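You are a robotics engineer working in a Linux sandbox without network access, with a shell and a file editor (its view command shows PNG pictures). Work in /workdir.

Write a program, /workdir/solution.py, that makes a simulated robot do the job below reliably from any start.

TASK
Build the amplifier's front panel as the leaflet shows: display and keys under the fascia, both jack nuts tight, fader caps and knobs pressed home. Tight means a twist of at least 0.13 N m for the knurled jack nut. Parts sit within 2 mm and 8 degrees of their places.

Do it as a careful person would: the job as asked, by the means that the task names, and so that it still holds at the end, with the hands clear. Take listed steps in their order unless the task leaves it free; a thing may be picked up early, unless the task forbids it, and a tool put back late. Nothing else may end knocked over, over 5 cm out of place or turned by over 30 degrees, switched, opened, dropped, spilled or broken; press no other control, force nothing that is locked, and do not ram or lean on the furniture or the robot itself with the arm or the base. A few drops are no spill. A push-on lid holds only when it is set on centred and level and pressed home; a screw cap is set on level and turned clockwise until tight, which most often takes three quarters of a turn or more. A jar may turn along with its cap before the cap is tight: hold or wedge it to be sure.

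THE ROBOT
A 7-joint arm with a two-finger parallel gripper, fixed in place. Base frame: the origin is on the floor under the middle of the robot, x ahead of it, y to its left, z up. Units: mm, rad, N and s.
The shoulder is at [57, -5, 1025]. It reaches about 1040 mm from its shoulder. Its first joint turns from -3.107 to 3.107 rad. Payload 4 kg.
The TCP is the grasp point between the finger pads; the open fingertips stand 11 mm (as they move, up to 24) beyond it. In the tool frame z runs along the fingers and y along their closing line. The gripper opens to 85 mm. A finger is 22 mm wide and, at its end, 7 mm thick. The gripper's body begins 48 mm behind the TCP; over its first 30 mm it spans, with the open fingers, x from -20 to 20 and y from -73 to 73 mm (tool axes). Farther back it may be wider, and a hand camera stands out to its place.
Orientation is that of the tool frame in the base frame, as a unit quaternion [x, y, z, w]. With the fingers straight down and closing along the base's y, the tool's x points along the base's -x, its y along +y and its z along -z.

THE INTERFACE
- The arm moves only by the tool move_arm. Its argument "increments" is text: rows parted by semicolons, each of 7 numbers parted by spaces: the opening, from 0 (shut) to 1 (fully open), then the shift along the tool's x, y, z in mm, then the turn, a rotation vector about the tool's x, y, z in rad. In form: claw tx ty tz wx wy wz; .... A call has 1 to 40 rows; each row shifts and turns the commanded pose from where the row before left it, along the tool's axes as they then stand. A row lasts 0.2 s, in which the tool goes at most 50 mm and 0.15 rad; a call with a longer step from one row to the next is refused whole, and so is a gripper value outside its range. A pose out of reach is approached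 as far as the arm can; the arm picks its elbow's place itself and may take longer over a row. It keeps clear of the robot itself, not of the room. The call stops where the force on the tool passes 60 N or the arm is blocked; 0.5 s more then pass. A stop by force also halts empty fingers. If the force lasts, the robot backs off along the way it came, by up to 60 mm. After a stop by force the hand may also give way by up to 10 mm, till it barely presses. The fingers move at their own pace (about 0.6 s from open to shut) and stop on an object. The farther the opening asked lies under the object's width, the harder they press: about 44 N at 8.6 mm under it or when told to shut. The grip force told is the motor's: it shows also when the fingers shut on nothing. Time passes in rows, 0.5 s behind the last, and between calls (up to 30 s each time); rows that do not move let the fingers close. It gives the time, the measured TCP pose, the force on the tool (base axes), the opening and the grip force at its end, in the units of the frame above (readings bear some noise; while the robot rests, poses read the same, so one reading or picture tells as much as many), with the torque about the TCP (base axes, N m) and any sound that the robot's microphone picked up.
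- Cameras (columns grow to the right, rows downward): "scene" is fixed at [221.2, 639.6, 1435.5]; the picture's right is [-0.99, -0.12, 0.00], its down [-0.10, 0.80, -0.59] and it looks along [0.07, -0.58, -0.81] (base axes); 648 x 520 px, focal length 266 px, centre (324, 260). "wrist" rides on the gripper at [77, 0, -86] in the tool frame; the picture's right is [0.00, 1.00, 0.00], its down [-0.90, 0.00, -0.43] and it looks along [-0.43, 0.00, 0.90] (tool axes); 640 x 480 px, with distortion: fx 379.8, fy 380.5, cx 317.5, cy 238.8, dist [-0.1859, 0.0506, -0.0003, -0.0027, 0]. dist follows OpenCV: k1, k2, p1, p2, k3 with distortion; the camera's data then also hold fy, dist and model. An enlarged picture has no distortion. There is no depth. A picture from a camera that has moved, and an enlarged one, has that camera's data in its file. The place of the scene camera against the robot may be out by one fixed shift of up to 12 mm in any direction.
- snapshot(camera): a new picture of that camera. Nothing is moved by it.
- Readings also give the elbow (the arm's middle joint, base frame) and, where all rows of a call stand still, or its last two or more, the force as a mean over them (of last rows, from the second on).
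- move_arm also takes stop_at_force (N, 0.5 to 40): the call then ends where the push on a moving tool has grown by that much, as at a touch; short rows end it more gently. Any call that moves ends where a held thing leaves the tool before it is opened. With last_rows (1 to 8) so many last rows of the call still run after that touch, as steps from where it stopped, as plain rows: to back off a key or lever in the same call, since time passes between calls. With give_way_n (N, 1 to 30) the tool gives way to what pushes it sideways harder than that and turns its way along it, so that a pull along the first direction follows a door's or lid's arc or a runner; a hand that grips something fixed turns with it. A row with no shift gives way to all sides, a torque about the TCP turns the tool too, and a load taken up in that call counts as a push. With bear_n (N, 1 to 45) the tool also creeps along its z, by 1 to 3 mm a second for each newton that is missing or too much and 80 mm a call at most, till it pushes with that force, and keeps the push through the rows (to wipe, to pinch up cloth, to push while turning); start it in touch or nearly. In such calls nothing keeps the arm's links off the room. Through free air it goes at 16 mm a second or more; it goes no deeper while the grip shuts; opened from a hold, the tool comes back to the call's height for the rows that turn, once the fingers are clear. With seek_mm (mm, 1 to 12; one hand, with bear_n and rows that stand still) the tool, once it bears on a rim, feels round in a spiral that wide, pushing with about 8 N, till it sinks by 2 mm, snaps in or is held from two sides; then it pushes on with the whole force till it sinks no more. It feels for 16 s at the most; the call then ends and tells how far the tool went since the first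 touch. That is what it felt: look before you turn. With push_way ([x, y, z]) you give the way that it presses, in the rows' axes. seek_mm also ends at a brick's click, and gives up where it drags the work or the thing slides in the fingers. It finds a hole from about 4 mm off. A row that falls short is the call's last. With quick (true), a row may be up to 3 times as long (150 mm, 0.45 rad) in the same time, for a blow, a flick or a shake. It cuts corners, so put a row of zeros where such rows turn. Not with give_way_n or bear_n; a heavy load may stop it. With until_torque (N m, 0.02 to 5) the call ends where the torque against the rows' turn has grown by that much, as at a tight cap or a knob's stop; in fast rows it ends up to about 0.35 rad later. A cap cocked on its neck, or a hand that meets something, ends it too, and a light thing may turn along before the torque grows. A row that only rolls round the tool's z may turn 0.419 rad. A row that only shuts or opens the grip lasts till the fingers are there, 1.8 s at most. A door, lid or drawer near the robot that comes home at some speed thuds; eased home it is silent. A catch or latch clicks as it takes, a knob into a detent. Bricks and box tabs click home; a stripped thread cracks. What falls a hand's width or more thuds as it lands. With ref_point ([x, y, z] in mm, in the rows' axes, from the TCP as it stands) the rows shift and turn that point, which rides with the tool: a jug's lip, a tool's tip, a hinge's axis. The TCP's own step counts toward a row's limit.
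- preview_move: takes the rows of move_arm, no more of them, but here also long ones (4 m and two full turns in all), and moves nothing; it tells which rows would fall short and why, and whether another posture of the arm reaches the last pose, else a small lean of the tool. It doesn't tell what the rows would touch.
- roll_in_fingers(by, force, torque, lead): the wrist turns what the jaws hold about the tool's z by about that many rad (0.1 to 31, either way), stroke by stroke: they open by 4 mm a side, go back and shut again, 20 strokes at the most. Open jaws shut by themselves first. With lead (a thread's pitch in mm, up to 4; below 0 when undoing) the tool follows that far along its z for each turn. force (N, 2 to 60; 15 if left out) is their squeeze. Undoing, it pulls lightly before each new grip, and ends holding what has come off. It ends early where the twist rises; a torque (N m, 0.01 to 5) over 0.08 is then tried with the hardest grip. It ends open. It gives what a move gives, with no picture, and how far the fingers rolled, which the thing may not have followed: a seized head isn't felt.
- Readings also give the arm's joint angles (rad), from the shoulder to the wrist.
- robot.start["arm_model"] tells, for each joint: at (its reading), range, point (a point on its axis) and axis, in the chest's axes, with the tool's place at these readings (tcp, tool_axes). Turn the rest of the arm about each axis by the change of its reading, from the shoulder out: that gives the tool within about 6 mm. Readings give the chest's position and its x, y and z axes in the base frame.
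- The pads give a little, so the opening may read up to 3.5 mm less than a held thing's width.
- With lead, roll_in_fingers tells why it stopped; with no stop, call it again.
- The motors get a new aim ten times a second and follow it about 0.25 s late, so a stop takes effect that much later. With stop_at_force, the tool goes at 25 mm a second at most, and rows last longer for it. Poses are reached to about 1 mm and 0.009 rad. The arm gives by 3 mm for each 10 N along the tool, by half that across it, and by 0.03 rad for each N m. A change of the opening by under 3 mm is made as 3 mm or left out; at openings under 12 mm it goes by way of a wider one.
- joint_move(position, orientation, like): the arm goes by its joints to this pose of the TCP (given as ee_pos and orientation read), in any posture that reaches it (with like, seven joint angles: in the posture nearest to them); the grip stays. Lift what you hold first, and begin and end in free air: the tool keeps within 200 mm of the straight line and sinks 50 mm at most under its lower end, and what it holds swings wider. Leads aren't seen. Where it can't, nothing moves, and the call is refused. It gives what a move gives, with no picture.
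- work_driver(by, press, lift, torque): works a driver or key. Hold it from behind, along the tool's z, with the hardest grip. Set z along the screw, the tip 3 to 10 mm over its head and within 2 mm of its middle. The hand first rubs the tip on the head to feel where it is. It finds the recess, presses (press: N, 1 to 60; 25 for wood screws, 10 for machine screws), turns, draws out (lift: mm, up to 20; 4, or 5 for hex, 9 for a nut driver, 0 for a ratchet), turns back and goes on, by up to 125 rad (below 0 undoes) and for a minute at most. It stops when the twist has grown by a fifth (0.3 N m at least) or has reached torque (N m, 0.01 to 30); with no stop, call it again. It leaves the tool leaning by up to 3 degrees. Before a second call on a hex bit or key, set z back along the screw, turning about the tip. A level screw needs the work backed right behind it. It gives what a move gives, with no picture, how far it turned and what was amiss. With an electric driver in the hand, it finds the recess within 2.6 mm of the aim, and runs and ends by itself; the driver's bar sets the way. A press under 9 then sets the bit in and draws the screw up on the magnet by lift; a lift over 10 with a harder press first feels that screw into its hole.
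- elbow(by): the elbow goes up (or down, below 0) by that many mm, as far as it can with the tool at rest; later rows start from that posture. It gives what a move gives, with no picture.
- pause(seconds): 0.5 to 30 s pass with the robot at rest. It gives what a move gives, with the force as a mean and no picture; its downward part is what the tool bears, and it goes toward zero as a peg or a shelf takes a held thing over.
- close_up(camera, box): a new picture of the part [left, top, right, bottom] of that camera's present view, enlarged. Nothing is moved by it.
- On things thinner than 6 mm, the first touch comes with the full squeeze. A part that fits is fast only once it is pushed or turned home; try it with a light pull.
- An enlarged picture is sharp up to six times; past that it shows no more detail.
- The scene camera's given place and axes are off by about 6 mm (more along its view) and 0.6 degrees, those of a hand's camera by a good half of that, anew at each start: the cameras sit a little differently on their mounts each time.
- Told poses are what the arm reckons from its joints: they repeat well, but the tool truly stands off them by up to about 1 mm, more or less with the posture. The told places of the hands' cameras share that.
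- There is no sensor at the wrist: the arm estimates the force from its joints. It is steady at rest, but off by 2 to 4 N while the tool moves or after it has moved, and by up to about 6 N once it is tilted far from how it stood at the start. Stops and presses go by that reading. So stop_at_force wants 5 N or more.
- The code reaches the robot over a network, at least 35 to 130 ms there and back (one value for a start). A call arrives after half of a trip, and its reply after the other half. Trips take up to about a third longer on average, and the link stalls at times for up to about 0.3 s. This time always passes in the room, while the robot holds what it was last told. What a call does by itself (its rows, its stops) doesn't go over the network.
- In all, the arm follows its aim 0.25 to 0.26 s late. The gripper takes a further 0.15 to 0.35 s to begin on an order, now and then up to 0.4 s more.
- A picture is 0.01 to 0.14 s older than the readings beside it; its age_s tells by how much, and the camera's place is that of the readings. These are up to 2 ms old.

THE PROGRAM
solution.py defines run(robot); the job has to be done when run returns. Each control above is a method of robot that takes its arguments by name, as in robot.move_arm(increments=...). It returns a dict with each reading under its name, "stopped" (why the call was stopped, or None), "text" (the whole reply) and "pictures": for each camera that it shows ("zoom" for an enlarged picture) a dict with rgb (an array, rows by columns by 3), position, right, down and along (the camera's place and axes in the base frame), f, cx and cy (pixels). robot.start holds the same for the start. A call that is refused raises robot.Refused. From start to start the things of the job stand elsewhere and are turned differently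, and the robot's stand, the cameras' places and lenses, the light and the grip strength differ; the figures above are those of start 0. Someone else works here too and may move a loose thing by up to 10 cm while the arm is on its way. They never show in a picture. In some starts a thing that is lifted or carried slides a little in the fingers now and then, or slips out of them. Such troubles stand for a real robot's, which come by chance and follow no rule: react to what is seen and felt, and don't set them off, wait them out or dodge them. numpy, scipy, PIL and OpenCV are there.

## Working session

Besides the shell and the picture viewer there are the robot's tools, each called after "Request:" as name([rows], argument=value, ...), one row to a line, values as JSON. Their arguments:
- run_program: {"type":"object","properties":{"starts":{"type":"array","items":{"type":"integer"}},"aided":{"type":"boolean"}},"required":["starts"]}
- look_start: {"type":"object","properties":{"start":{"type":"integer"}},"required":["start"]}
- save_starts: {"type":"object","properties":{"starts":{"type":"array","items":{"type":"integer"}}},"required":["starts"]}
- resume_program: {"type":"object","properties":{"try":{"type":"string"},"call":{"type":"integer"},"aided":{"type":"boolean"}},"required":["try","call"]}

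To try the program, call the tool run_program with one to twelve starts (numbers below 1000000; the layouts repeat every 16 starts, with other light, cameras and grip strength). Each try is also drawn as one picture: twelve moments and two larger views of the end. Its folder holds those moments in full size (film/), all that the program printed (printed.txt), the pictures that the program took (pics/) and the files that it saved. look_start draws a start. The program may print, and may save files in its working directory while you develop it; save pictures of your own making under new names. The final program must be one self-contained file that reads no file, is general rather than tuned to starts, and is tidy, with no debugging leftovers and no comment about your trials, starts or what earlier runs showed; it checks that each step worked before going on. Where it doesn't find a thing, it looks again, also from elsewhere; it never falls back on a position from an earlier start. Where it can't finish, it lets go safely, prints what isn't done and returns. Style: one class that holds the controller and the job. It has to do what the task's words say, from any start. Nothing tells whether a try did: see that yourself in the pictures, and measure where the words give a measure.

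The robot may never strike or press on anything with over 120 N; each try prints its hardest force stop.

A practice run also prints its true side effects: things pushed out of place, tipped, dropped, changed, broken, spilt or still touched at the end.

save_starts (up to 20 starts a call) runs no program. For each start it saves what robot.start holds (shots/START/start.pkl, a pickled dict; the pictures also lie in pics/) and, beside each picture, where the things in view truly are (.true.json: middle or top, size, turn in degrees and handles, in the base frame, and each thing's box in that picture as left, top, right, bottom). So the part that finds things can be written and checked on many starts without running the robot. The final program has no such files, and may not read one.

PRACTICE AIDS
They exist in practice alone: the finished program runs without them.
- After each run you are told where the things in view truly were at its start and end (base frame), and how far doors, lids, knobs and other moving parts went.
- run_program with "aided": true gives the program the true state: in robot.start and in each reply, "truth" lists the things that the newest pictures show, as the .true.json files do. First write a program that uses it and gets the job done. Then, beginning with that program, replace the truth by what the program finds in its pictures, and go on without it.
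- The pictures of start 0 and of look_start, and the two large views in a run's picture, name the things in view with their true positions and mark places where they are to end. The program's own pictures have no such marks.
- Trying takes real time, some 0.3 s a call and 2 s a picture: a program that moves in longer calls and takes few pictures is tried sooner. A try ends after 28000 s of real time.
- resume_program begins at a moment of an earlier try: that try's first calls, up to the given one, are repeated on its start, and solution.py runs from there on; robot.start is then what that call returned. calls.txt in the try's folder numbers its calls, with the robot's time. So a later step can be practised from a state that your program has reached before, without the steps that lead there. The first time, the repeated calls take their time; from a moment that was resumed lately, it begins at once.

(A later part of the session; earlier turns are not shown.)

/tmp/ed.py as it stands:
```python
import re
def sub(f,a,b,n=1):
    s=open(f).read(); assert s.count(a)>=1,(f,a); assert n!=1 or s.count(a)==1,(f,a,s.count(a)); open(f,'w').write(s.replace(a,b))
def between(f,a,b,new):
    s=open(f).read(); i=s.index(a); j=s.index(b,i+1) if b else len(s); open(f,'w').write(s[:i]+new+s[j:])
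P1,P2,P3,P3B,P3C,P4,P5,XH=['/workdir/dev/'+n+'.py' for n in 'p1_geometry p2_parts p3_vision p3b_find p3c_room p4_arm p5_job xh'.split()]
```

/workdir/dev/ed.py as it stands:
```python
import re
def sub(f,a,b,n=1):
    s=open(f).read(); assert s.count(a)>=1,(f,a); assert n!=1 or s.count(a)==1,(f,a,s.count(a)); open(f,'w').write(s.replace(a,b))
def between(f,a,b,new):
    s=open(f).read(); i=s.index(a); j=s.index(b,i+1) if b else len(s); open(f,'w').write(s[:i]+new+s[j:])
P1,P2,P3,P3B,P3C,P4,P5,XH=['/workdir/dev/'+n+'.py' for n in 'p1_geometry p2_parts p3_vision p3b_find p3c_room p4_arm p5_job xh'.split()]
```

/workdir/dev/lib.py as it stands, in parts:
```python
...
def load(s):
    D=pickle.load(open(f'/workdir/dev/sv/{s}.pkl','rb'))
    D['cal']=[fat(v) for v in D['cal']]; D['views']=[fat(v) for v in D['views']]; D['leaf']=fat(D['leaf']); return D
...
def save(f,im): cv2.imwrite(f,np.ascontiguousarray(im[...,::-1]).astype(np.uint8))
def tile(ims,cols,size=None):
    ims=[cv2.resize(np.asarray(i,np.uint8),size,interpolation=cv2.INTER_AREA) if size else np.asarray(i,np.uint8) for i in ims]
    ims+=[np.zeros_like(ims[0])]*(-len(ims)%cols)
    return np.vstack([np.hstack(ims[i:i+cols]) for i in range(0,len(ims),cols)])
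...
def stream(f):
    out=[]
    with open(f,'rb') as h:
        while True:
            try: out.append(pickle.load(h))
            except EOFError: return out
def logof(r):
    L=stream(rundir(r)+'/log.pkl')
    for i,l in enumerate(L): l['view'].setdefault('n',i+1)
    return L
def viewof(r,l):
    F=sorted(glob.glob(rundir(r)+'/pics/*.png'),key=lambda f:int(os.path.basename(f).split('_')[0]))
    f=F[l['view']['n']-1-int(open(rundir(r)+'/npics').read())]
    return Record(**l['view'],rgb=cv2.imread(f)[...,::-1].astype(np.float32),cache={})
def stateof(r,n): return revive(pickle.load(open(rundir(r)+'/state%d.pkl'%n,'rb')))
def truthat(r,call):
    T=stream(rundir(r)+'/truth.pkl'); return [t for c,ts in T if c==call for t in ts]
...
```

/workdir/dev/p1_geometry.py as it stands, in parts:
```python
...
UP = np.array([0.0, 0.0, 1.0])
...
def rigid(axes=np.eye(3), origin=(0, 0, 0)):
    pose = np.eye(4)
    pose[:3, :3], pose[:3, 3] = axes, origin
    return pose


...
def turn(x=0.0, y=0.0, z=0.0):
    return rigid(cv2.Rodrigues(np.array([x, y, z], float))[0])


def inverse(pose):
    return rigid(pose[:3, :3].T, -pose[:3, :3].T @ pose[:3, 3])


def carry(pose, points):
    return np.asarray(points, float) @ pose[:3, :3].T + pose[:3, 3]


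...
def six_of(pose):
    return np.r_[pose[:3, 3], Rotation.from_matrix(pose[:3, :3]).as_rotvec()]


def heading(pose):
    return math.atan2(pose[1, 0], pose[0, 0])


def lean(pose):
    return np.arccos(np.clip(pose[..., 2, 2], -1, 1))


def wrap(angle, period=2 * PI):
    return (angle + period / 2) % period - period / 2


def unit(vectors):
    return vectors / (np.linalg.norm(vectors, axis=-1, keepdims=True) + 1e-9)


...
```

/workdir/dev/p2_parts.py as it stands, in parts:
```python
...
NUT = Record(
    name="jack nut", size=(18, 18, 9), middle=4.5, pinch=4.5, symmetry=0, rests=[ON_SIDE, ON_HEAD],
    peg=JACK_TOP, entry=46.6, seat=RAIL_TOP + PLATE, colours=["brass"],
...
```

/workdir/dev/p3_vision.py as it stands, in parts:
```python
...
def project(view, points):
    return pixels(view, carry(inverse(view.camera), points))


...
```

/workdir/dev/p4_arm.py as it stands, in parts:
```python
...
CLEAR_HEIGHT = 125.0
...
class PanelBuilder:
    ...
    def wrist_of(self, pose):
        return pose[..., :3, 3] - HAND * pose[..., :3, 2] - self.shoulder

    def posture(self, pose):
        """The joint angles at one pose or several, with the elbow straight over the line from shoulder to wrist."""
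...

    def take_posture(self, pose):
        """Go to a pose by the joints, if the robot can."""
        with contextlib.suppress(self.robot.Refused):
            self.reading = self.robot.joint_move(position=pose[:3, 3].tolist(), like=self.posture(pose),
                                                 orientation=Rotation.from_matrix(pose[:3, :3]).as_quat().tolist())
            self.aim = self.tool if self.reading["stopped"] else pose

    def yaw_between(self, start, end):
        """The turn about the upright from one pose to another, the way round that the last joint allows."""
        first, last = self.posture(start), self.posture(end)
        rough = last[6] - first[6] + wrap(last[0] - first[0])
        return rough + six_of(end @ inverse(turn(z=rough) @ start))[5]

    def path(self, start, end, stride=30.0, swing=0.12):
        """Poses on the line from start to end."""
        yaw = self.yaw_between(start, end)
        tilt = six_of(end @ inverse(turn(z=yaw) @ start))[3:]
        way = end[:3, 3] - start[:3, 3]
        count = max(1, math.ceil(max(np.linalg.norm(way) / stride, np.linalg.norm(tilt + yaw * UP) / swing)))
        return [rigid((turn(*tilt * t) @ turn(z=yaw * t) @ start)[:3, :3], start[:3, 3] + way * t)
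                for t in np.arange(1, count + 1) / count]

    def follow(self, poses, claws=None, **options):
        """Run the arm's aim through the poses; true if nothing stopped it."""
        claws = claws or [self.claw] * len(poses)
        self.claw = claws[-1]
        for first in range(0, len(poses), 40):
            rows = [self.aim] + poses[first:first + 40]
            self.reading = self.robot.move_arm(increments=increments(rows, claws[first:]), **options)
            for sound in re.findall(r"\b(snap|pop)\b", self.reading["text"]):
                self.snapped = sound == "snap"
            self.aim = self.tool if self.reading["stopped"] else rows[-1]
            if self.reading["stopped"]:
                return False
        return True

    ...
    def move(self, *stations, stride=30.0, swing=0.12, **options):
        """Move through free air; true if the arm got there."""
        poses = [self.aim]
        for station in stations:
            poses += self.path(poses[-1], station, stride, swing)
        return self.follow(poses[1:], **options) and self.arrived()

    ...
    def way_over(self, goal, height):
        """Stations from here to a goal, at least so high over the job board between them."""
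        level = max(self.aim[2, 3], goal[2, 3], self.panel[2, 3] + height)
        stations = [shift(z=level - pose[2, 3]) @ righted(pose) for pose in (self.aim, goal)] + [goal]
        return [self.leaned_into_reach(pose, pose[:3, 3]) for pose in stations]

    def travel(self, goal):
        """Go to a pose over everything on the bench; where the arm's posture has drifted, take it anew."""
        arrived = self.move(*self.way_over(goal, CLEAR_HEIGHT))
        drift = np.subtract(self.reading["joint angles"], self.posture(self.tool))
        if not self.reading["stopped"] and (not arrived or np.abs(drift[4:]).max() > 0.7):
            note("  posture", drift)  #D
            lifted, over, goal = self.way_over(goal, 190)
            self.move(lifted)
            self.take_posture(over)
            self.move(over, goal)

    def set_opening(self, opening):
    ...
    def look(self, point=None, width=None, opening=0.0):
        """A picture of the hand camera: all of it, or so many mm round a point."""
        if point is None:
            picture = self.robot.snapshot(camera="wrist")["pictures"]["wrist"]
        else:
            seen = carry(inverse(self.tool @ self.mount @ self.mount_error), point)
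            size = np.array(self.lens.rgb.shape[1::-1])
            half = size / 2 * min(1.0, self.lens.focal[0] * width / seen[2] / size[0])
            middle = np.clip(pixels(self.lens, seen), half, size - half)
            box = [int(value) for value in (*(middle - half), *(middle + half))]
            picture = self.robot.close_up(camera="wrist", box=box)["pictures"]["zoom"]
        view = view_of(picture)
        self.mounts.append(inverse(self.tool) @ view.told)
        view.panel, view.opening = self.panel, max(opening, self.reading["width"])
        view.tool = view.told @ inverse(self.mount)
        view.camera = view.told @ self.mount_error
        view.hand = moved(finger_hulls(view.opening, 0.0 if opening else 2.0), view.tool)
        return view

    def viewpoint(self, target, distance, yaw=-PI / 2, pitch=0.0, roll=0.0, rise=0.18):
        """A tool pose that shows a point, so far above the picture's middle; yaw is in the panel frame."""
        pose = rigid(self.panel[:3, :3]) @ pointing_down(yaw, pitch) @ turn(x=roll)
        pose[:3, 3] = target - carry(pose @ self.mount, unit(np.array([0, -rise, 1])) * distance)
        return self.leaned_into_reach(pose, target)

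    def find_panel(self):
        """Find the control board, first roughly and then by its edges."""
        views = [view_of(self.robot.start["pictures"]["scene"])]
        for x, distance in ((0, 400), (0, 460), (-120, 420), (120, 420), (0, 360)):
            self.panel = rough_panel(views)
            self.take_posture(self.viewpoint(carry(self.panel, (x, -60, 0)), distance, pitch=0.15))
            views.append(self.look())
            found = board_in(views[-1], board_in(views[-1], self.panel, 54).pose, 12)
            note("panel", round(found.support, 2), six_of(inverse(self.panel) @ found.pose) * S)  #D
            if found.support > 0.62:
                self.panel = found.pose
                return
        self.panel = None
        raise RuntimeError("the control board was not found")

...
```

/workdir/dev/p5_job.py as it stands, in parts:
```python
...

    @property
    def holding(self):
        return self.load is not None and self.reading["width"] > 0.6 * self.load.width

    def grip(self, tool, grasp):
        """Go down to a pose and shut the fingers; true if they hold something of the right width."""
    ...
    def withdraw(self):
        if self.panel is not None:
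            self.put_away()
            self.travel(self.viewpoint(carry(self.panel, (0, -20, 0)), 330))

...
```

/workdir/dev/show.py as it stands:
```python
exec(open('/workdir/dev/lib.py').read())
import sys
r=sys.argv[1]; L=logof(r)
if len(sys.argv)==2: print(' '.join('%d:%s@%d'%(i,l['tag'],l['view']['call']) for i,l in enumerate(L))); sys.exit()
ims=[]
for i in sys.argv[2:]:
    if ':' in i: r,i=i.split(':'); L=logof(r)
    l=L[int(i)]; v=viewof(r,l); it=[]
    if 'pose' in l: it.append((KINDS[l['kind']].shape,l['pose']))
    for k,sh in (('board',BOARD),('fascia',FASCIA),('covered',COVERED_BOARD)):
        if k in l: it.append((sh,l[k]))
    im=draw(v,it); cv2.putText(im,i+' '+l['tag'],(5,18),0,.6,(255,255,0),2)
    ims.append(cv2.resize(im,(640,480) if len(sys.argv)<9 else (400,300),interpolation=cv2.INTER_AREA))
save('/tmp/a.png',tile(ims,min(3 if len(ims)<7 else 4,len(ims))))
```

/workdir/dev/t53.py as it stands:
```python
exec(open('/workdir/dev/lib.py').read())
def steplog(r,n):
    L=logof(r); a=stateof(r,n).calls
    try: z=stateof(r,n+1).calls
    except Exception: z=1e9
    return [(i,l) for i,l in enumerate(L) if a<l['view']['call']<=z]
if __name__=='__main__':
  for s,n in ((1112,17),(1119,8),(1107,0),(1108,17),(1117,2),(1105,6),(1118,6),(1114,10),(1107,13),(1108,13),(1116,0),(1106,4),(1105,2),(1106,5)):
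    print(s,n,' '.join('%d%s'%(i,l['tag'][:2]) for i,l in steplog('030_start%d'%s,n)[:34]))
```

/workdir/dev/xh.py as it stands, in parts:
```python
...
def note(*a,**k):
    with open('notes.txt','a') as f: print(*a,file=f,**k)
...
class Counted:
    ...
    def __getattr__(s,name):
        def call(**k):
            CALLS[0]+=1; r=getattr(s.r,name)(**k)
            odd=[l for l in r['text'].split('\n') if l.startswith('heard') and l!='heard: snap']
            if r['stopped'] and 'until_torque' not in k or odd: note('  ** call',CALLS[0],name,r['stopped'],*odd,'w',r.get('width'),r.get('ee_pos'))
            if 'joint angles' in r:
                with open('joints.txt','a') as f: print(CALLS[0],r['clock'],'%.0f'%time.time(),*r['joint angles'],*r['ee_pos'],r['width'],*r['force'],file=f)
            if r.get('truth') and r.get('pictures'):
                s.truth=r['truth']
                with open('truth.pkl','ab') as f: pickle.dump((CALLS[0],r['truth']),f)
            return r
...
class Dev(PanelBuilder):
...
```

```bash
cd /workdir && awk '$1>=815 && $1<=845' runs/032_start1113/joints.txt | cut -d' ' -f1,2,4-14; grep -n -E "^ *8(2[0-9]|3[0-9]) " runs/032_start1113/calls.txt | cut -c1-200; for r in 028 029 030 032; do echo $r astray $(cat runs/${r}_*/notes.txt | grep -c astray) posture $(cat runs/${r}_*/notes.txt | grep -c posture); done; grep -H astray runs/02[289]_*/notes.txt runs/030_*/notes.txt runs/032_*/notes.txt | grep -v 032_start1113 | cut -c6-170 | head -40
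```

```text
815 1348.2 0.099 1.351 0.433 0.038 -0.642 1.976 -0.763 703.9 121.2 873.3 15.9
816 1349.5 0.209 1.07 0.555 0.503 -0.672 1.752 -0.583 703.4 122.0 938.3 15.9
818 1352.8 0.15 1.25 1.117 0.035 -1.279 2.0 -0.368 712.2 133.0 937.8 15.9
821 1354.6 0.168 1.257 1.239 0.04 -1.379 1.995 -0.258 713.3 135.7 932.3 15.9
822 1355.9 0.183 1.265 1.335 0.037 -1.449 1.99 -0.15 714.5 138.9 927.0 15.9
823 1357.3 0.202 1.276 1.456 0.037 -1.541 1.976 0.01 717.0 143.2 918.9 15.9
824 1358.6 0.239 1.293 1.587 0.033 -1.613 1.946 0.29 723.9 150.7 905.4 15.9
825 1359.9 0.241 1.295 1.583 0.033 -1.613 1.936 0.288 726.0 153.3 904.4 15.9
826 1361.3 0.244 1.297 1.581 0.031 -1.611 1.929 0.283 727.4 157.1 903.3 15.9
827 1362.7 0.25 1.297 1.578 0.035 -1.607 1.918 0.281 730.1 160.5 903.4 15.9
828 1364.0 0.251 1.299 1.576 0.03 -1.607 1.908 0.274 732.2 163.4 902.2 15.9
829 1365.2 0.253 1.299 1.576 0.03 -1.607 1.902 0.272 733.3 165.1 901.5 15.9
830 1366.4 0.257 1.3 1.576 0.03 -1.607 1.897 0.269 734.5 167.8 900.8 15.9
831 1367.6 0.257 1.3 1.574 0.028 -1.607 1.888 0.272 736.4 169.2 899.8 15.9
832 1368.7 0.26 1.3 1.574 0.03 -1.607 1.883 0.271 737.9 171.3 899.4 15.9
833 1369.9 0.262 1.3 1.574 0.03 -1.607 1.878 0.269 739.0 172.9 899.5 15.9
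834 1371.1 0.264 1.302 1.574 0.03 -1.607 1.869 0.267 741.1 174.8 898.1 15.9
835 1372.2 0.265 1.302 1.574 0.03 -1.607 1.864 0.264 742.3 176.4 898.5 15.9
836 1373.4 0.267 1.302 1.574 0.03 -1.607 1.857 0.262 743.8 178.5 898.0 15.9
837 1374.6 0.269 1.304 1.573 0.03 -1.606 1.85 0.26 745.6 180.1 897.1 15.9
838 1375.8 0.271 1.304 1.574 0.03 -1.606 1.843 0.258 747.0 182.1 896.8 15.9
839 1377.0 0.271 1.304 1.574 0.03 -1.606 1.838 0.258 748.6 182.7 896.6 15.9
840 1378.2 0.274 1.307 1.574 0.03 -1.606 1.831 0.257 749.9 184.8 895.5 15.9
841 1379.3 0.274 1.306 1.573 0.031 -1.606 1.822 0.257 752.4 185.6 895.5 15.9
842 1380.5 0.276 1.307 1.573 0.03 -1.606 1.817 0.255 754.1 187.4 895.1 15.9
843 1381.7 0.276 1.309 1.571 0.03 -1.606 1.81 0.253 755.7 188.3 894.0 15.9
844 1382.9 0.278 1.309 1.569 0.031 -1.604 1.801 0.251 757.6 190.4 894.1 15.9
845 1384.0 0.278 1.309 1.569 0.031 -1.604 1.798 0.251 759.3 190.7 894.0 15.9
820:820 1354.6 s move_arm
821:821 1355.9 s move_arm
822:822 1357.3 s move_arm
823:823 1358.6 s move_arm
824:824 1359.9 s move_arm
825:825 1361.3 s move_arm
826:826 1362.7 s move_arm
827:827 1364.0 s move_arm
828:828 1365.2 s move_arm
829:829 1366.4 s move_arm
830:830 1367.6 s move_arm
831:831 1368.7 s move_arm
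832:832 1369.9 s move_arm
833:833 1371.1 s move_arm
834:834 1372.2 s move_arm
835:835 1373.4 s move_arm
836:836 1374.6 s move_arm
837:837 1375.8 s move_arm
838:838 1377.0 s move_arm
839:839 1378.2 s move_arm
028 astray 1 posture 23
029 astray 8 posture 8
030 astray 16 posture 292
032 astray 14 posture 160
022_start50/notes.txt:  astray [  1.41   0.46  -5.36   6.6  -56.02  -2.91] [1.389, 0.414, -0.787, 2.265, 1.136, 0.545, -1.461]
022_start50/notes.txt:  astray [  8.72   0.74 -20.4    3.37 -40.66   4.01] [1.316, 0.391, -0.887, 2.251, 1.096, 0.592, -1.429]
022_start52/notes.txt:  astray [-25.12  86.77 -71.19 232.45   4.51 452.63] [-1.485, 1.237, -0.201, 0.031, 0.552, 1.377, 2.51]
022_start62/notes.txt:  astray [-1.68 -0.98  3.75  1.99 -0.01  0.15] [0.309, 1.159, -0.265, 0.52, 0.258, 1.321, -0.45]
028_start1049/notes.txt:  astray [ 1.69 -1.61 -3.54 11.46  5.62  1.5 ] [0.445, 1.199, 0.187, 0.503, 0.161, 1.312, -1.244]
029_start1012/notes.txt:  astray [  13.56   63.06  -25.7     3.49   -1.04 -738.21] [3.06, -1.239, 1.613, 1.089, 1.251, 1.682, -1.108]
029_start1012/notes.txt:cal 0.98   astray [ -15.43  -21.71   -7.17 -146.52   24.94  363.04] [3.063, -1.333, 1.567, 0.826, 1.194, 1.719, -0.412]
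029_start1012/notes.txt:cal 0.95   astray [-30.78  24.53   0.39 295.06 103.15 332.79] [3.056, -1.332, 1.567, 0.845, 1.197, 1.709, -0.422]
029_start1012/notes.txt:cal 0.95 cal 0.96   astray [-12.92  13.88   8.23 175.53 142.73  21.56] [3.06, -1.244, 1.672, 1.318, 1.447, 1.51, -0.478]
029_start1012/notes.txt:cal 0.95   astray [  19.67  -19.1     4.17 -162.2   -33.48  751.16] [3.061, -1.312, 1.578, 1.14, 1.457, 1.573, 0.496]
029_start1012/notes.txt:cal 0.97   astray [   5.09    8.01    3.31 -129.98   92.18 -744.07] [3.06, -1.326, 1.546, 1.136, 1.478, 1.595, 0.429]
029_start1012/notes.txt:  astray [   9.67    2.28   26.27   81.7  -420.85 -762.91] [3.06, -1.225, 1.632, 1.107, 1.351, 1.56, 0.468]
029_start1012/notes.txt:  astray [-2.28 -2.75 24.37 -0.    0.   -0.  ] [3.061, -1.196, 1.669, 1.093, 1.306, 1.545, 0.487]
030_start1106/notes.txt:  astray [  1.04   0.77  -3.84   5.32 -44.87   4.53] [1.403, 0.408, -0.764, 2.274, 1.148, 0.532, -1.482]
030_start1106/notes.txt:  astray [  2.96   0.01  -7.97   8.48 -15.84   0.07] [1.358, 0.414, -0.84, 2.292, 1.225, 0.559, -1.562]
030_start1106/notes.txt:  astray [   3.97  -10.2     1.94  307.09  -86.53 1901.96] [0.457, 1.342, 0.602, 0.033, -0.972, 1.957, -0.869]
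030_start1106/notes.txt:  astray [ -19.55   -1.45   -7.75  359.75 -112.29 1591.92] [0.511, 1.356, 0.592, 0.042, -0.883, 1.936, -0.578]
030_start1107/notes.txt:  astray [    1.13    -8.82   -34.2   1314.02  -166.92 -1641.28] [0.234, 0.791, -0.426, 1.585, 0.489, 0.398, 0.508]
030_start1107/notes.txt:  astray [  4.36  -1.39 -10.96   9.44  10.82   1.73] [0.283, 1.159, 0.178, 0.517, -0.155, 1.372, -0.192]
030_start1107/notes.txt:  astray [-2.11  1.17  3.21 -6.   -3.38 -3.43] [0.291, 1.178, 0.182, 0.565, -0.147, 1.325, -0.192]
030_start1107/notes.txt:  astray [-2.11  1.27  3.21 -6.   -3.38 -3.43] [0.291, 1.178, 0.182, 0.564, -0.147, 1.326, -0.192]
030_start1107/notes.txt:  astray [ -2.91   1.27   3.24   0.09 -13.36  -5.16] [0.284, 1.189, 0.176, 0.539, -0.15, 1.347, -0.188]
030_start1107/notes.txt:  astray [ 6.07 -3.31 -7.2   7.95 24.71 -2.81] [0.29, 1.169, 0.178, 0.55, -0.15, 1.318, -0.195]
030_start1108/notes.txt:  astray [   2.01  -45.19  -21.89  385.56   -5.07 2221.15] [0.335, 1.344, 0.501, 0.03, -0.536, 1.937, -0.279]
030_start1114/notes.txt:  astray [ 0.05  0.43  9.5  -2.58 -5.42 -0.01] [-0.728, 0.948, 0.162, 0.972, -0.14, 1.222, -0.016]
030_start1116/notes.txt:  astray [   36.92    16.21    -9.27   249.23   115.54 -1407.41] [-3.06, 0.091, -1.395, 2.531, -0.473, 0.634, 0.918]
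030_start1116/notes.txt:  astray [-0.71  3.31 -6.23 -5.28 12.97  4.45] [-0.653, 0.927, 0.253, 1.042, -0.147, 1.246, 0.867]
030_start1116/notes.txt:  astray [ -1.54  -5.02  19.61   6.15 -17.95   1.73] [-0.646, 0.923, 0.246, 1.038, -0.129, 1.276, 0.85]
030_start1118/notes.txt:  astray [ 6.77 -0.56  2.37  2.25  9.67 -4.56] [0.764, 1.15, -0.363, 1.002, 1.131, 1.412, 0.974]
032_start1106/notes.txt:  astray [  1.9    0.71  -4.85   8.93 -58.89  -3.14] [1.389, 0.412, -0.78, 2.267, 1.129, 0.538, -1.45]
032_start1106/notes.txt:  astray [ 13.47   1.23 -30.26   5.96 -54.65   3.54] [1.288, 0.361, -0.899, 2.225, 0.984, 0.6, -1.311]
032_start1106/notes.txt:  astray [ -19.99   -0.72   -8.85  371.15 -119.74 1679.35] [0.49, 1.368, -0.232, 0.037, -0.077, 1.913, -0.675]
032_start1106/notes.txt:  astray [ -20.37   -1.64   -8.09  369.35 -115.78 1648.31] [0.504, 1.356, 0.44, 0.042, -0.74, 1.927, -0.632]
032_start1111/notes.txt:  astray [ -21.59   -1.05  -10.69  384.15 -113.37 1775.22] [-0.264, 1.365, -0.108, 0.04, -0.218, 1.89, -0.773]
032_start1119/notes.txt:  astray [-0.26 -2.21 12.75  0.45 -1.93 19.1 ] [-1.456, 1.438, -2.044, 1.51, -1.695, -2.049, 3.061]
```

```bash
cd /workdir && grep -h joint_move runs/03[02]_*/calls.txt | awk '{$1="";$2="";print}' | sort | uniq -c; sed -n 815,819p runs/032_start1113/calls.txt; python - <<'E'
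import glob
n=0
for d in sorted(glob.glob('/workdir/runs/03[02]_*')):
    J={int(l.split()[0]):l for l in open(d+'/joints.txt')}
    for l in open(d+'/calls.txt'):
        w=l.split()
        if 'joint_move' in l and w[0].isdigit():
            n+=1
            c=int(w[0])
            if c not in J: print(d[-13:],l.strip(),'|',' '.join(J.get(c-1,'').split()[3:13]),'|',' '.join(J.get(c+1,'').split()[3:13]))
print(n)
E
```

```text
    468   s joint_move
815 1348.2 s move_arm
816 1349.5 s move_arm
817 1352.8 s move_arm
818 1352.8 s close_up
819 1353.0 s close_up
468
```

```bash
cd /workdir && for d in runs/02[89]_* runs/03[02]_*; do a=$(tail -1 $d/joints.txt | cut -d' ' -f1); b=$(tail -1 $d/calls.txt | cut -d' ' -f1); [ "$a" != "$b" ] && echo $d $a $b; done; python - <<'E'
exec(open('/workdir/dev/lib.py').read())
b=stateof('032_start1113',13)
L=logof('032_start1113')
for l in L[-12:]: print(l['tag'],l['view']['call'],np.array(b.posture(l['view']['tool'])),np.linalg.norm(b.wrist_of(l['view']['tool'])))
import pickle
s=pickle.load(open(glob.glob('/workdir/shots/*/start.pkl')[0],'rb')); print(s['arm_model']['range'])
E
```

```text
runs/029_start1008 57 58
runs/029_start1009 58 59
runs/029_start1010 60 61
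runs/029_start1011 56 57
runs/029_start1012 63 62
runs/029_start1013 62 63
runs/029_start1014 59 60
runs/029_start1015 54 55
runs/029_start1016 59 60
runs/029_start1020 50 51
runs/029_start1034 59 60
runs/029_start1049 57 58
runs/030_start1106 1687 1685
runs/030_start1108 1529 1528
runs/032_start1106 1197 1195
runs/032_start1113 902 899
runs/032_start1119 2204 2203
survey 792 [-0.26  0.9   0.    0.78 -0.13  1.39  1.05] 681.7500626872687
survey 794 [ 0.02  0.38  0.    1.73 -0.13  0.92  0.82] 483.08769215235725
survey 796 [ 0.68  0.19  0.    2.   -0.01  0.81  0.09] 407.94309558734085
survey 798 [ 0.71  0.63  0.    1.3  -0.01  1.07  0.06] 588.2573656106052
tumbled 800 [ 0.02  1.13  0.    0.49 -0.22  1.69  0.73] 714.0772699100166
tumbled 802 [0.43 0.84 0.   1.17 0.4  1.14 0.18] 616.3496175495151
tumbled 807 [-0.17  0.64  0.    1.89 -1.24  0.53  2.01] 440.49782686608415
take 810 [ 0.05  1.21  0.    0.59 -0.27  1.54 -0.92] 704.5935556190929
held 819 [ 0.13  1.25  0.    0.04 -0.17  1.97 -0.37] 735.0564423634331
panel 820 [ 0.13  1.26  0.    0.04 -0.17  1.97 -0.37] 735.0629270116815
held 882 [-0.55  0.5   0.    2.56 -1.93  0.23  3.08] 235.17301409820763
held 888 [0.2  1.1  0.   0.88 0.01 1.51 0.03] 666.5172546027981
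[[-3.05433, 3.05433], [-2.19911, 2.19911], [-3.05433, 3.05433], [0.03491, 2.53073], [-3.05433, 3.05433], [-2.04204, 2.04204], [-3.05433, 3.05433]]
```

```bash
cd /workdir && cat > dev/t63.py <<'E'
exec(open('/workdir/dev/lib.py').read())
def path2(self, start, end, stride=30.0, swing=0.12):
    yaw = self.yaw_between(start, end)
    tilt = unit(np.cross(start[:3, 2], end[:3, 2])) * lean(inverse(start) @ end)
    roll = wrap(heading(inverse(turn(*tilt) @ start) @ end) + yaw) - yaw
    way = end[:3, 3] - start[:3, 3]
    count = max(1, math.ceil(max(np.linalg.norm(way) / stride, math.hypot(*tilt, roll) / swing)))
    return [rigid((turn(*tilt * t) @ start @ turn(z=roll * t))[:3, :3], start[:3, 3] + way * t) for t in np.arange(1, count + 1) / count]
R=[]
for d in sorted(glob.glob('/workdir/runs/032_*'))+sorted(glob.glob('/workdir/runs/028_*'))+sorted(glob.glob('/workdir/runs/022_*'))[:6]:
    r=os.path.basename(d); L=logof(r); b=stateof(r,1)
    T=[l['view']['tool'] for l in L]
    for a,g in zip(T,T[1:]):
        if np.abs(a-g).max()<5: continue
        b.aim=a; st=b.way_over(g,CLEAR_HEIGHT); row=[]
        for f in (Dev.path,path2):
            P=[a]
            for s in st: P+=f(b,P[-1],s)
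            P=np.array(P); dist=np.linalg.norm(b.wrist_of(P),axis=1); q=b.posture(P)
            row.append([dist.max(),dist.min(),q[5].max(),(np.sin(q[5])*np.cos(q[4])).min(),np.abs(np.unwrap(q[6])).max(),np.abs(P[-1]-st[-1]).max(),max(np.linalg.norm(six_of(inverse(x)@y)[3:]) for x,y in zip(P,P[1:]))])
        R.append(row)
R=np.array(R); print(len(R))
for k in (0,1):
    x=R[:,k]; print('far>722,730',(x[:,0]>722).sum(),(x[:,0]>730).sum(),'near<260,245',(x[:,1]<260).sum(),(x[:,1]<245).sum(),'bend',(x[:,2]>2).sum(),'sing',(x[:,3]<.05).sum(),(x[:,3]<0).sum(),'roll',(x[:,4]>3.0).sum(),x[:,5].max(),x[:,6].max())
E
time python dev/t63.py
```

```text
Traceback (most recent call last):
  File "/workdir/dev/t63.py", line 11, in <module>
    r=os.path.basename(d); L=logof(r); b=stateof(r,1)
                             ~~~~~^^^
  File "<string>", line 64, in logof
  File "<string>", line 59, in stream
FileNotFoundError: [Errno 2] No such file or directory: '/workdir/runs/022_start52/log.pkl'

real	0m14.685s
user	0m14.691s
sys	0m0.054s
```

```bash
cd /workdir && sed -i "s#+sorted(glob.glob('/workdir/runs/022_\*'))\[:6\]##" dev/t63.py && python dev/t63.py
```

```text
3667
far>722,730 10 6 near<260,245 4 1 bend 1 sing 2 2 roll 1 1.1102230246251565e-15 0.11999723751701559
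far>722,730 1 1 near<260,245 2 1 bend 0 sing 1 1 roll 1 2.4637110521944124e-08 0.11999705024035208
```

```bash
cd /workdir && cat > /tmp/e.py <<'E'
exec(open('/workdir/dev/ed.py').read())
between(P4,'    def path(self','    def follow(','''    def path(self, start, end, stride=30.0, swing=0.12):
        """Poses from start to end, along which both the tool and the wrist go straight."""
        yaw = self.yaw_between(start, end)
        tilt = unit(np.cross(start[:3, 2], end[:3, 2])) * lean(inverse(start) @ end)
        roll = wrap(heading(inverse(turn(*tilt) @ start) @ end) + yaw) - yaw
        way = end[:3, 3] - start[:3, 3]
        count = max(1, math.ceil(max(np.linalg.norm(way) / stride, math.hypot(*tilt, roll) / swing)))
        return [rigid((turn(*tilt * t) @ start @ turn(z=roll * t))[:3, :3], start[:3, 3] + way * t)
                for t in np.arange(1, count) / count] + [end]

''')
between(P4,'    def take_posture(','    def yaw_between(','''    def take_posture(self, pose):
        """Go to a pose by the joints; true if the robot can."""
        try:
            self.reading = self.robot.joint_move(position=pose[:3, 3].tolist(), like=self.posture(pose),
                                                 orientation=Rotation.from_matrix(pose[:3, :3]).as_quat().tolist())
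        except self.robot.Refused:
            return False
        self.aim = self.tool if self.reading["stopped"] else pose
        return True

''')
sub(P4,'''            lifted, over, goal = self.way_over(goal, 190)
            self.move(lifted)
            self.take_posture(over)
            self.move(over, goal)
''','''            for station in (goal, self.overview):
                lifted, over, _ = self.way_over(station, 190)
                self.move(lifted)
                if self.take_posture(over):
                    break
            self.move(*self.way_over(goal, 190))
''')
sub(P4,'''    def find_panel(self):''','''    @property
    def overview(self):
        return self.viewpoint(carry(self.panel, (0, -20, 0)), 330)

    def find_panel(self):''')
sub(P5,'self.travel(self.viewpoint(carry(self.panel, (0, -20, 0)), 330))','self.travel(self.overview)')
sub(P4,'* width / seen[2] / size[0])','* width / max(seen[2], 1.0) / size[0])')
sub(XH,"CALLS[0]+=1; r=getattr(s.r,name)(**k)","""try: r=getattr(s.r,name)(**k)
            except s.Refused as e: note('  ** REFUSED',name,str(e)[:300]); raise
            CALLS[0]+=1""")
E
python /tmp/e.py; python - <<'E'
exec(open('/workdir/dev/t53.py').read().split("if __name__")[0])
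for s,n in ((1107,17),(1109,6),(1114,2),(1118,0)):
    print(s,' '.join('%d%s'%(i,l['tag'][:2]) for i,l in steplog('032_start%d'%s,n)[:40]))
E
awk '/^== 6/{f=1} f' runs/032_start1109/notes.txt | cut -c1-200; tail -4 runs/032_start1107/notes.txt | cut -c1-200; awk '/^== 2/{f=1} /^== 3/{f=0} f' runs/032_start1114/notes.txt | tail -3 | cut -c1-200;  awk '/^== 0/{f=1} f' runs/032_start1118/notes.txt | grep -v stock| head -24 | cut -c1-200
```

```text
1107 206wi 207cl 208ta 209su 210su 211su 212su 213su 214su 215su 216tu 217tu 218tu
1109 64pa 65fa 66fa 67se 68se 69su 70su 71su 72su 73su 74su 75su 76su 77su 78su 79su 80su 81su 82su 83su 84su 85su 86su 87su 88su 89su 90su 91su 92su 93su 94su 95su 96su
1114 53wi 54cl 55ta 56su 57su 58su 59su 60su 61su 62su 63tu 64tu 65tu
1118 7di 8di 9di 10ta 11su 12su 13su 14su 15su 16su 17su 18di 19di 20di 21di 22di 23di 24di 25ta 26su 27su 28su 29su 30su 31su 32su 33di 34di 35di 36di 37di 38di 39di 40di 41di 42di 43su 44su 45su 46su
== 6 fascia call 235 log 64 t 304.7 cpu 29
  plan 0.00 8 lean 0.00 0.00 roll 0.11 0.09 tip [-150.  -26.    9.] to [ 0.   0.  35.8]
  panel 0.84 117 [-0.29  0.28  0.06 -0.21 -0.3   0.52]
  fascia 0.97 270 [ 0.08 -0.12  0.   -0.46  0.25  0.1 ]
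  grip 7.6 [-0.31 -0.    0.36  0.   -4.77 -0.  ] [1.1, -0.2, 0.3]
  fascia 1.00 191 [ 0.03 -0.47 -0.81  0.89  4.06  1.85]
  !! DROP row 6 [-147.08  -29.49  113.19]
  seated 0.51 [-0.2   1.04 -0.99 -3.59 35.84  0.61]
  fits ['0.32', '0.33']
  fits ['0.32', '0.33', '0.28', '0.28']
fascia 0.33 [ -24.37 -334.94    0.22   -0.02    0.02  180.  ]
stock bra-jac(-301,-120)0.89 bra-jac(-251,-117)0.87 bla-fad(11,-96)0.50 bla-fad(-80,-98)0.44 whi-key(-99,-100)0.39 bla-fad(35,-100)0.36 bla-fad(-75,-74)0.32 bla-fad(-153,-63)0.28 bla-fad(2,-68)0.26 bl
  posture [-0.43  0.09 -0.62 -0.02  1.04 -0.07 -0.93]
  fits ['0.21', '0.36']
  fits ['0.21', '0.36', '0.22', '0.36']
fascia 0.36 [ -24.55 -335.7    12.17  -11.6    33.89  175.89]
stock bra-jac(-301,-120)0.88 bra-jac(-251,-117)0.86 whi-key(-149,-88)0.46 bla-fad~(-97,-96)0.42 bla-fad(-83,-91)0.41 bla-fad(-151,-64)0.33 whi-key~(-115,-102)0.32 bla-fad~(-131,-96)0.29 bla-fad(-79,-6
  posture [-0.56  0.22 -0.94 -0.02  1.34 -0.08 -1.11]
  fits ['0.36', '0.36']
  fits ['0.36', '0.36', '0.25', '0.23']
fascia 0.36 [ 145.78 -335.08   -0.35   -0.2    -0.05 -180.01]
stock bra-jac(-252,-117)0.91 bra-jac(-300,-120)0.86 bla-fad~(-48,-72)0.33 bla-fad~(-21,-71)0.33 bla-fad(-73,-69)0.30 bla-fad(-54,-224)0.84 bla-fad(1,-224)0.84 bla-fad(-110,-225)0.83 bla-fad(-108,-72)0
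  fits ['0.33', '0.31']
  fits ['0.33', '0.31', '0.19', '0.32']
fascia 0.33 [ 202.7  -336.45    0.28   -0.03   -0.03    0.03]
stock bra-jac(-252,-116)0.88 bra-jac(-301,-120)0.85 whi-key(-69,-94)0.44 whi-key(-149,-87)0.42 bla-fad(-92,-99)0.41 whi-key(-112,-119)0.40 bla-fad(-119,-105)0.28 bla-fad~(-47,-63)0.25 bla-fad(-54,-224
  newcomer 0.38 [ 79.5 -10.5]
tumbled 0.71 silver False [125.05  10.17  55.47  89.42  19.26  18.  ] lean 1.59
  no plan
  !! FAILED the volume knob lies where the hand cannot take it
tumbled 0.71 green False [-108.35  -12.5    33.61  -56.45   84.04   50.61] lean 1.69
  no plan
  !! FAILED the key cap lies where the hand cannot take it
== 0 display call 30 log 7 t 46.1 cpu 7
display 0.79 [-249.75 -259.56   -3.85    8.86  -12.13  110.8 ]
  plan 0.89 22 lean 0.14 0.09 roll 0.02 -1.34 tip [-0.17  0.    9.01] to [-74.   22.   28.4]
  take 0.88 [-0.01 -0.06  0.  ]
  grip 22.0 [-0.42 -0.   -0.04  0.    7.71  0.  ] [0.0, -0.1, 0.0]
  ** call 46 move_arm None heard: thud, thud w 85.1 [340.0, 330.9, 873.6]
  !! DROP row 2 [-229.35 -231.4   124.56]
  fits ['0.99', '0.43']
fascia 0.99 [   0.18 -129.66    0.37   -0.14    0.05    0.03]
  newcomer 0.42 [-241.5 -273. ]
  newcomer 0.08 [52.5 45. ]
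display 0.29 [-243.24 -304.19   20.37  -85.97   -0.15    0.03]
  posture [-0.28  0.04 -0.4  -0.01  1.22 -0.07 -1.13]
display 0.49 [ -73.6    17.26   46.34 -137.65    0.23    0.01]
  no plan
  plan 12.00 66 lean 0.13 1.00 roll 0.19 2.53 tip [  0.   -10.08  22.8 ] to [-310.47 -164.65   10.62]
  take 0.43 [-0.33 -0.33  0.  ]
  grip 0.0 [ 0.26  0.    0.14 -0.   -3.3  -0.  ] [0.6, -0.3, 0.8]
  fits ['0.98', '0.43']
fascia 0.98 [   0.17 -129.72    0.25   -0.01   -0.      0.04]
  newcomer 0.40 [-240.  -274.5]
  newcomer 0.10 [51. 45.]
display 0.29 [-238.96 -307.08   16.25 -116.82  -13.02   -7.91]
  posture [-0.19  0.02 -0.27 -0.01  0.73 -0.07 -0.67]
```

```bash
cd /workdir && python dev/show.py 032_start1107 216 032_start1109:70 032_start1114:63 032_start1118:16 18 21
```

```text
(no output)
```

View /tmp/a.png

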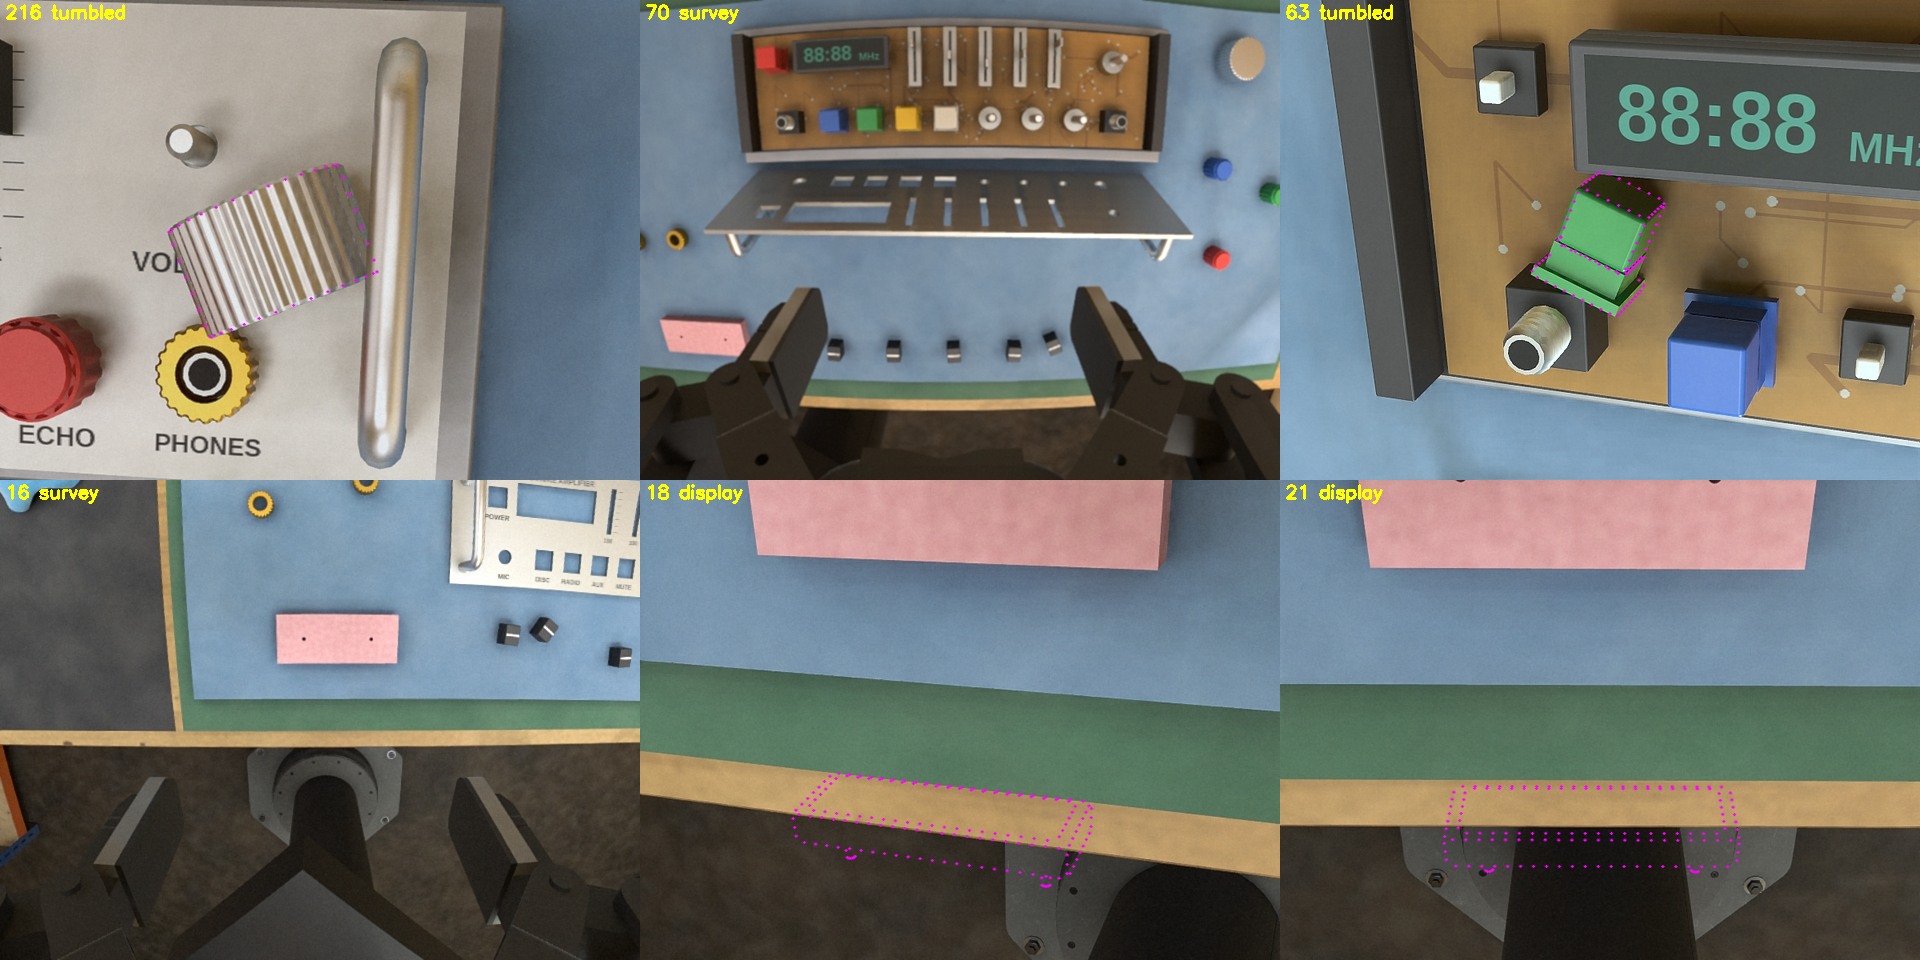

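```bash
cd /workdir && python - <<'E'
exec(open('/workdir/dev/lib.py').read())
for d in sorted(glob.glob('/workdir/runs/03[02]_*')):
    T=stream(d+'/truth.pkl'); s=[]
    for c,ts in T:
        for t in ts:
            if 'nut' in t['name'] and t['tilt']>20:
                e=(t['tilt'],t['centre'][2])
                if not s or s[-1][1]!=e: s.append((c,e))
    if s: print(d[-13:],s)
E
cat runs/02[28]_*/notes.txt runs/03[02]_*/notes.txt | grep '^display' | awk '{print $2}' | sort | uniq -c | awk '{printf "%s:%s ",$2,$1}'; cat dev/t54.py
```

```text
030_start1110 [(751, (90, 758.0)), (778, (89, 782.0)), (787, (90, 758.0)), (808, (85, 782.0)), (820, (90, 758.0)), (839, (85, 782.0)), (848, (90, 758.0)), (864, (85, 782.0)), (872, (90, 758.0)), (891, (85, 782.0)), (900, (90, 758.0)), (920, (86, 783.0)), (930, (90, 758.0)), (947, (85, 782.0)), (959, (90, 758.0)), (975, (85, 783.0)), (984, (90, 758.0)), (1000, (86, 782.0)), (1008, (90, 758.0)), (1025, (85, 782.0)), (1034, (90, 758.0)), (1051, (85, 782.0)), (1059, (90, 758.0)), (1078, (85, 783.0)), (1086, (90, 758.0)), (1104, (85, 782.0)), (1115, (90, 758.0)), (1134, (87, 782.0)), (1143, (90, 758.0)), (1162, (88, 783.0)), (1171, (90, 758.0)), (1190, (88, 781.0)), (1198, (90, 758.0)), (1214, (88, 782.0)), (1223, (90, 758.0)), (1240, (88, 783.0)), (1249, (90, 758.0)), (1266, (88, 781.0)), (1277, (90, 758.0)), (1294, (88, 781.0)), (1304, (90, 758.0)), (1322, (88, 782.0)), (1333, (90, 758.0)), (1349, (88, 781.0)), (1357, (90, 758.0)), (1373, (88, 781.0)), (1383, (90, 758.0))]
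030_start1114 [(517, (180, 753.0)), (568, (88, 782.0)), (579, (90, 758.0)), (595, (89, 782.0)), (604, (90, 758.0)), (623, (175, 816.0)), (688, (180, 792.0))]
030_start1119 [(519, (90, 758.0))]
032_start1105 [(511, (180, 753.0)), (542, (176, 817.0)), (603, (180, 792.0))]
032_start1111 [(384, (180, 753.0)), (415, (90, 783.0)), (426, (90, 758.0))]
0.10:1 0.23:2 0.26:2 0.27:5 0.28:4 0.29:4 0.30:1 0.31:2 0.32:1 0.33:5 0.34:2 0.35:1 0.36:2 0.37:1 0.38:2 0.40:1 0.42:2 0.43:2 0.44:3 0.45:1 0.47:4 0.48:2 0.49:4 0.50:1 0.51:2 0.59:1 0.60:1 0.62:1 0.65:2 0.66:2 0.67:3 0.68:2 0.69:1 0.70:2 0.71:3 0.72:2 0.73:5 0.74:2 0.75:3 0.76:8 0.77:5 0.78:5 0.79:7 0.80:2 0.81:2 0.82:4 0.83:3 0.84:4 0.85:2 0.86:4 0.88:5 0.89:2 0.90:1 0.91:1 exec(open('/workdir/dev/t53.py').read().split("if __name__")[0])
import sys
C=[(1119,8,136),(1107,0,18),(1108,17,415),(1117,2,52),(1117,2,96),(1114,10,183),(1107,13,393),(1106,4,156),(1105,2,60),(1106,5,287),(1107,4,None),(1108,2,None),(1110,5,None),(1118,5,None),(1110,7,None)]
for s,n,i in C[2:3]:
    r='030_start%d'%s; b=stateof(r,n); L=logof(r); l=L[i] if i else [l for _,l in steplog(r,n) if l['tag']=='tumbled'][0]
    k=KINDS[l['kind']]; th=Record(kind=k,pose=l['pose']); first=[l for _,l in steplog(r,n) if l['tag']=='take'][0]
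    b.loose=[t for t in b.loose if not overlap(t,Record(kind=k,pose=first['pose']))]
    print(b.stock()); room=b.room(th); starts=alike(k,th.pose); out=[]; t=time.time()
    for gap in (11,5):
        c=np.array([b.cheapest(room,starts,g,gap)[0]+g.cost for g in grasps_of(k)]); out.append('%d best %.1f'%(np.isfinite(c).sum(),c.min()))
    print(s,k.name,b.show(th.pose)[:3],'lean %.2f'%lean(th.pose),out,'%.0fs'%(time.time()-t))
for s,i in ((1105,251),(1118,232)):
    r='030_start%d'%s; b=stateof(r,6); L=logof(r); V=[viewof(r,l) for l in L[i:i+7]]
    f=fascia_in(V,rough_fascia(V,b.panel)); print(f.support,b.show(f.pose)); b.fascia=f.pose
    for v in V: b.take_stock(v)
    print(b.stock()); room=b.room(fascia=False); pickle.dump((f.pose,room),open('/tmp/f%d.pkl'%s,'wb'))
    for x,y,yaw in itertools.product((-150,150),(-26,26),(-PI/2,PI/2)):
        T=np.array([shift(x,y,9)@pointing_down(yaw,p)@shift(z=-tip_reach(8)) for p in span(.7,.1)])
        print(x,y,'%.1f'%yaw,b.awkwardness(room,f.pose@T,(8,19)).round(1),'\n   goal',b.awkwardness(room,b.panel@FASCIA_SEAT@T,(8,13)).round(1))
```

```bash
cd /workdir && python - <<'E'
exec(open('/workdir/dev/t53.py').read().split("if __name__")[0])
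ims=[]
for r,n in (('032_start1105',8),('032_start1111',8),('030_start1114',7),('030_start1114',8),('032_start1106',8)):
    for i,l in steplog(r,n):
        if l['tag'] in('tumbled','take','check') and l['kind']=='jack nut':
            m=carry(l['pose'],4.5*UP); ts=[t for t in truthat(r,l['view']['call']) if np.linalg.norm(t['centre']-m)<6]
            if not ts or 20<ts[0]['tilt']<160: continue
            v=viewof(r,l); p=project(v,m); h=int(14*v.focal[0]/carry(inverse(v.camera),m)[2])
            im=cv2.resize(cv2.getRectSubPix(v.rgb.astype(np.uint8),(2*h,2*h),tuple(map(float,p))),(200,200)); cv2.putText(im,str(ts[0]['tilt']),(2,16),0,.6,(255,0,255),2); ims.append(im)
save('/tmp/a.png',tile(ims,8))
E
```

```text
(no output)
```

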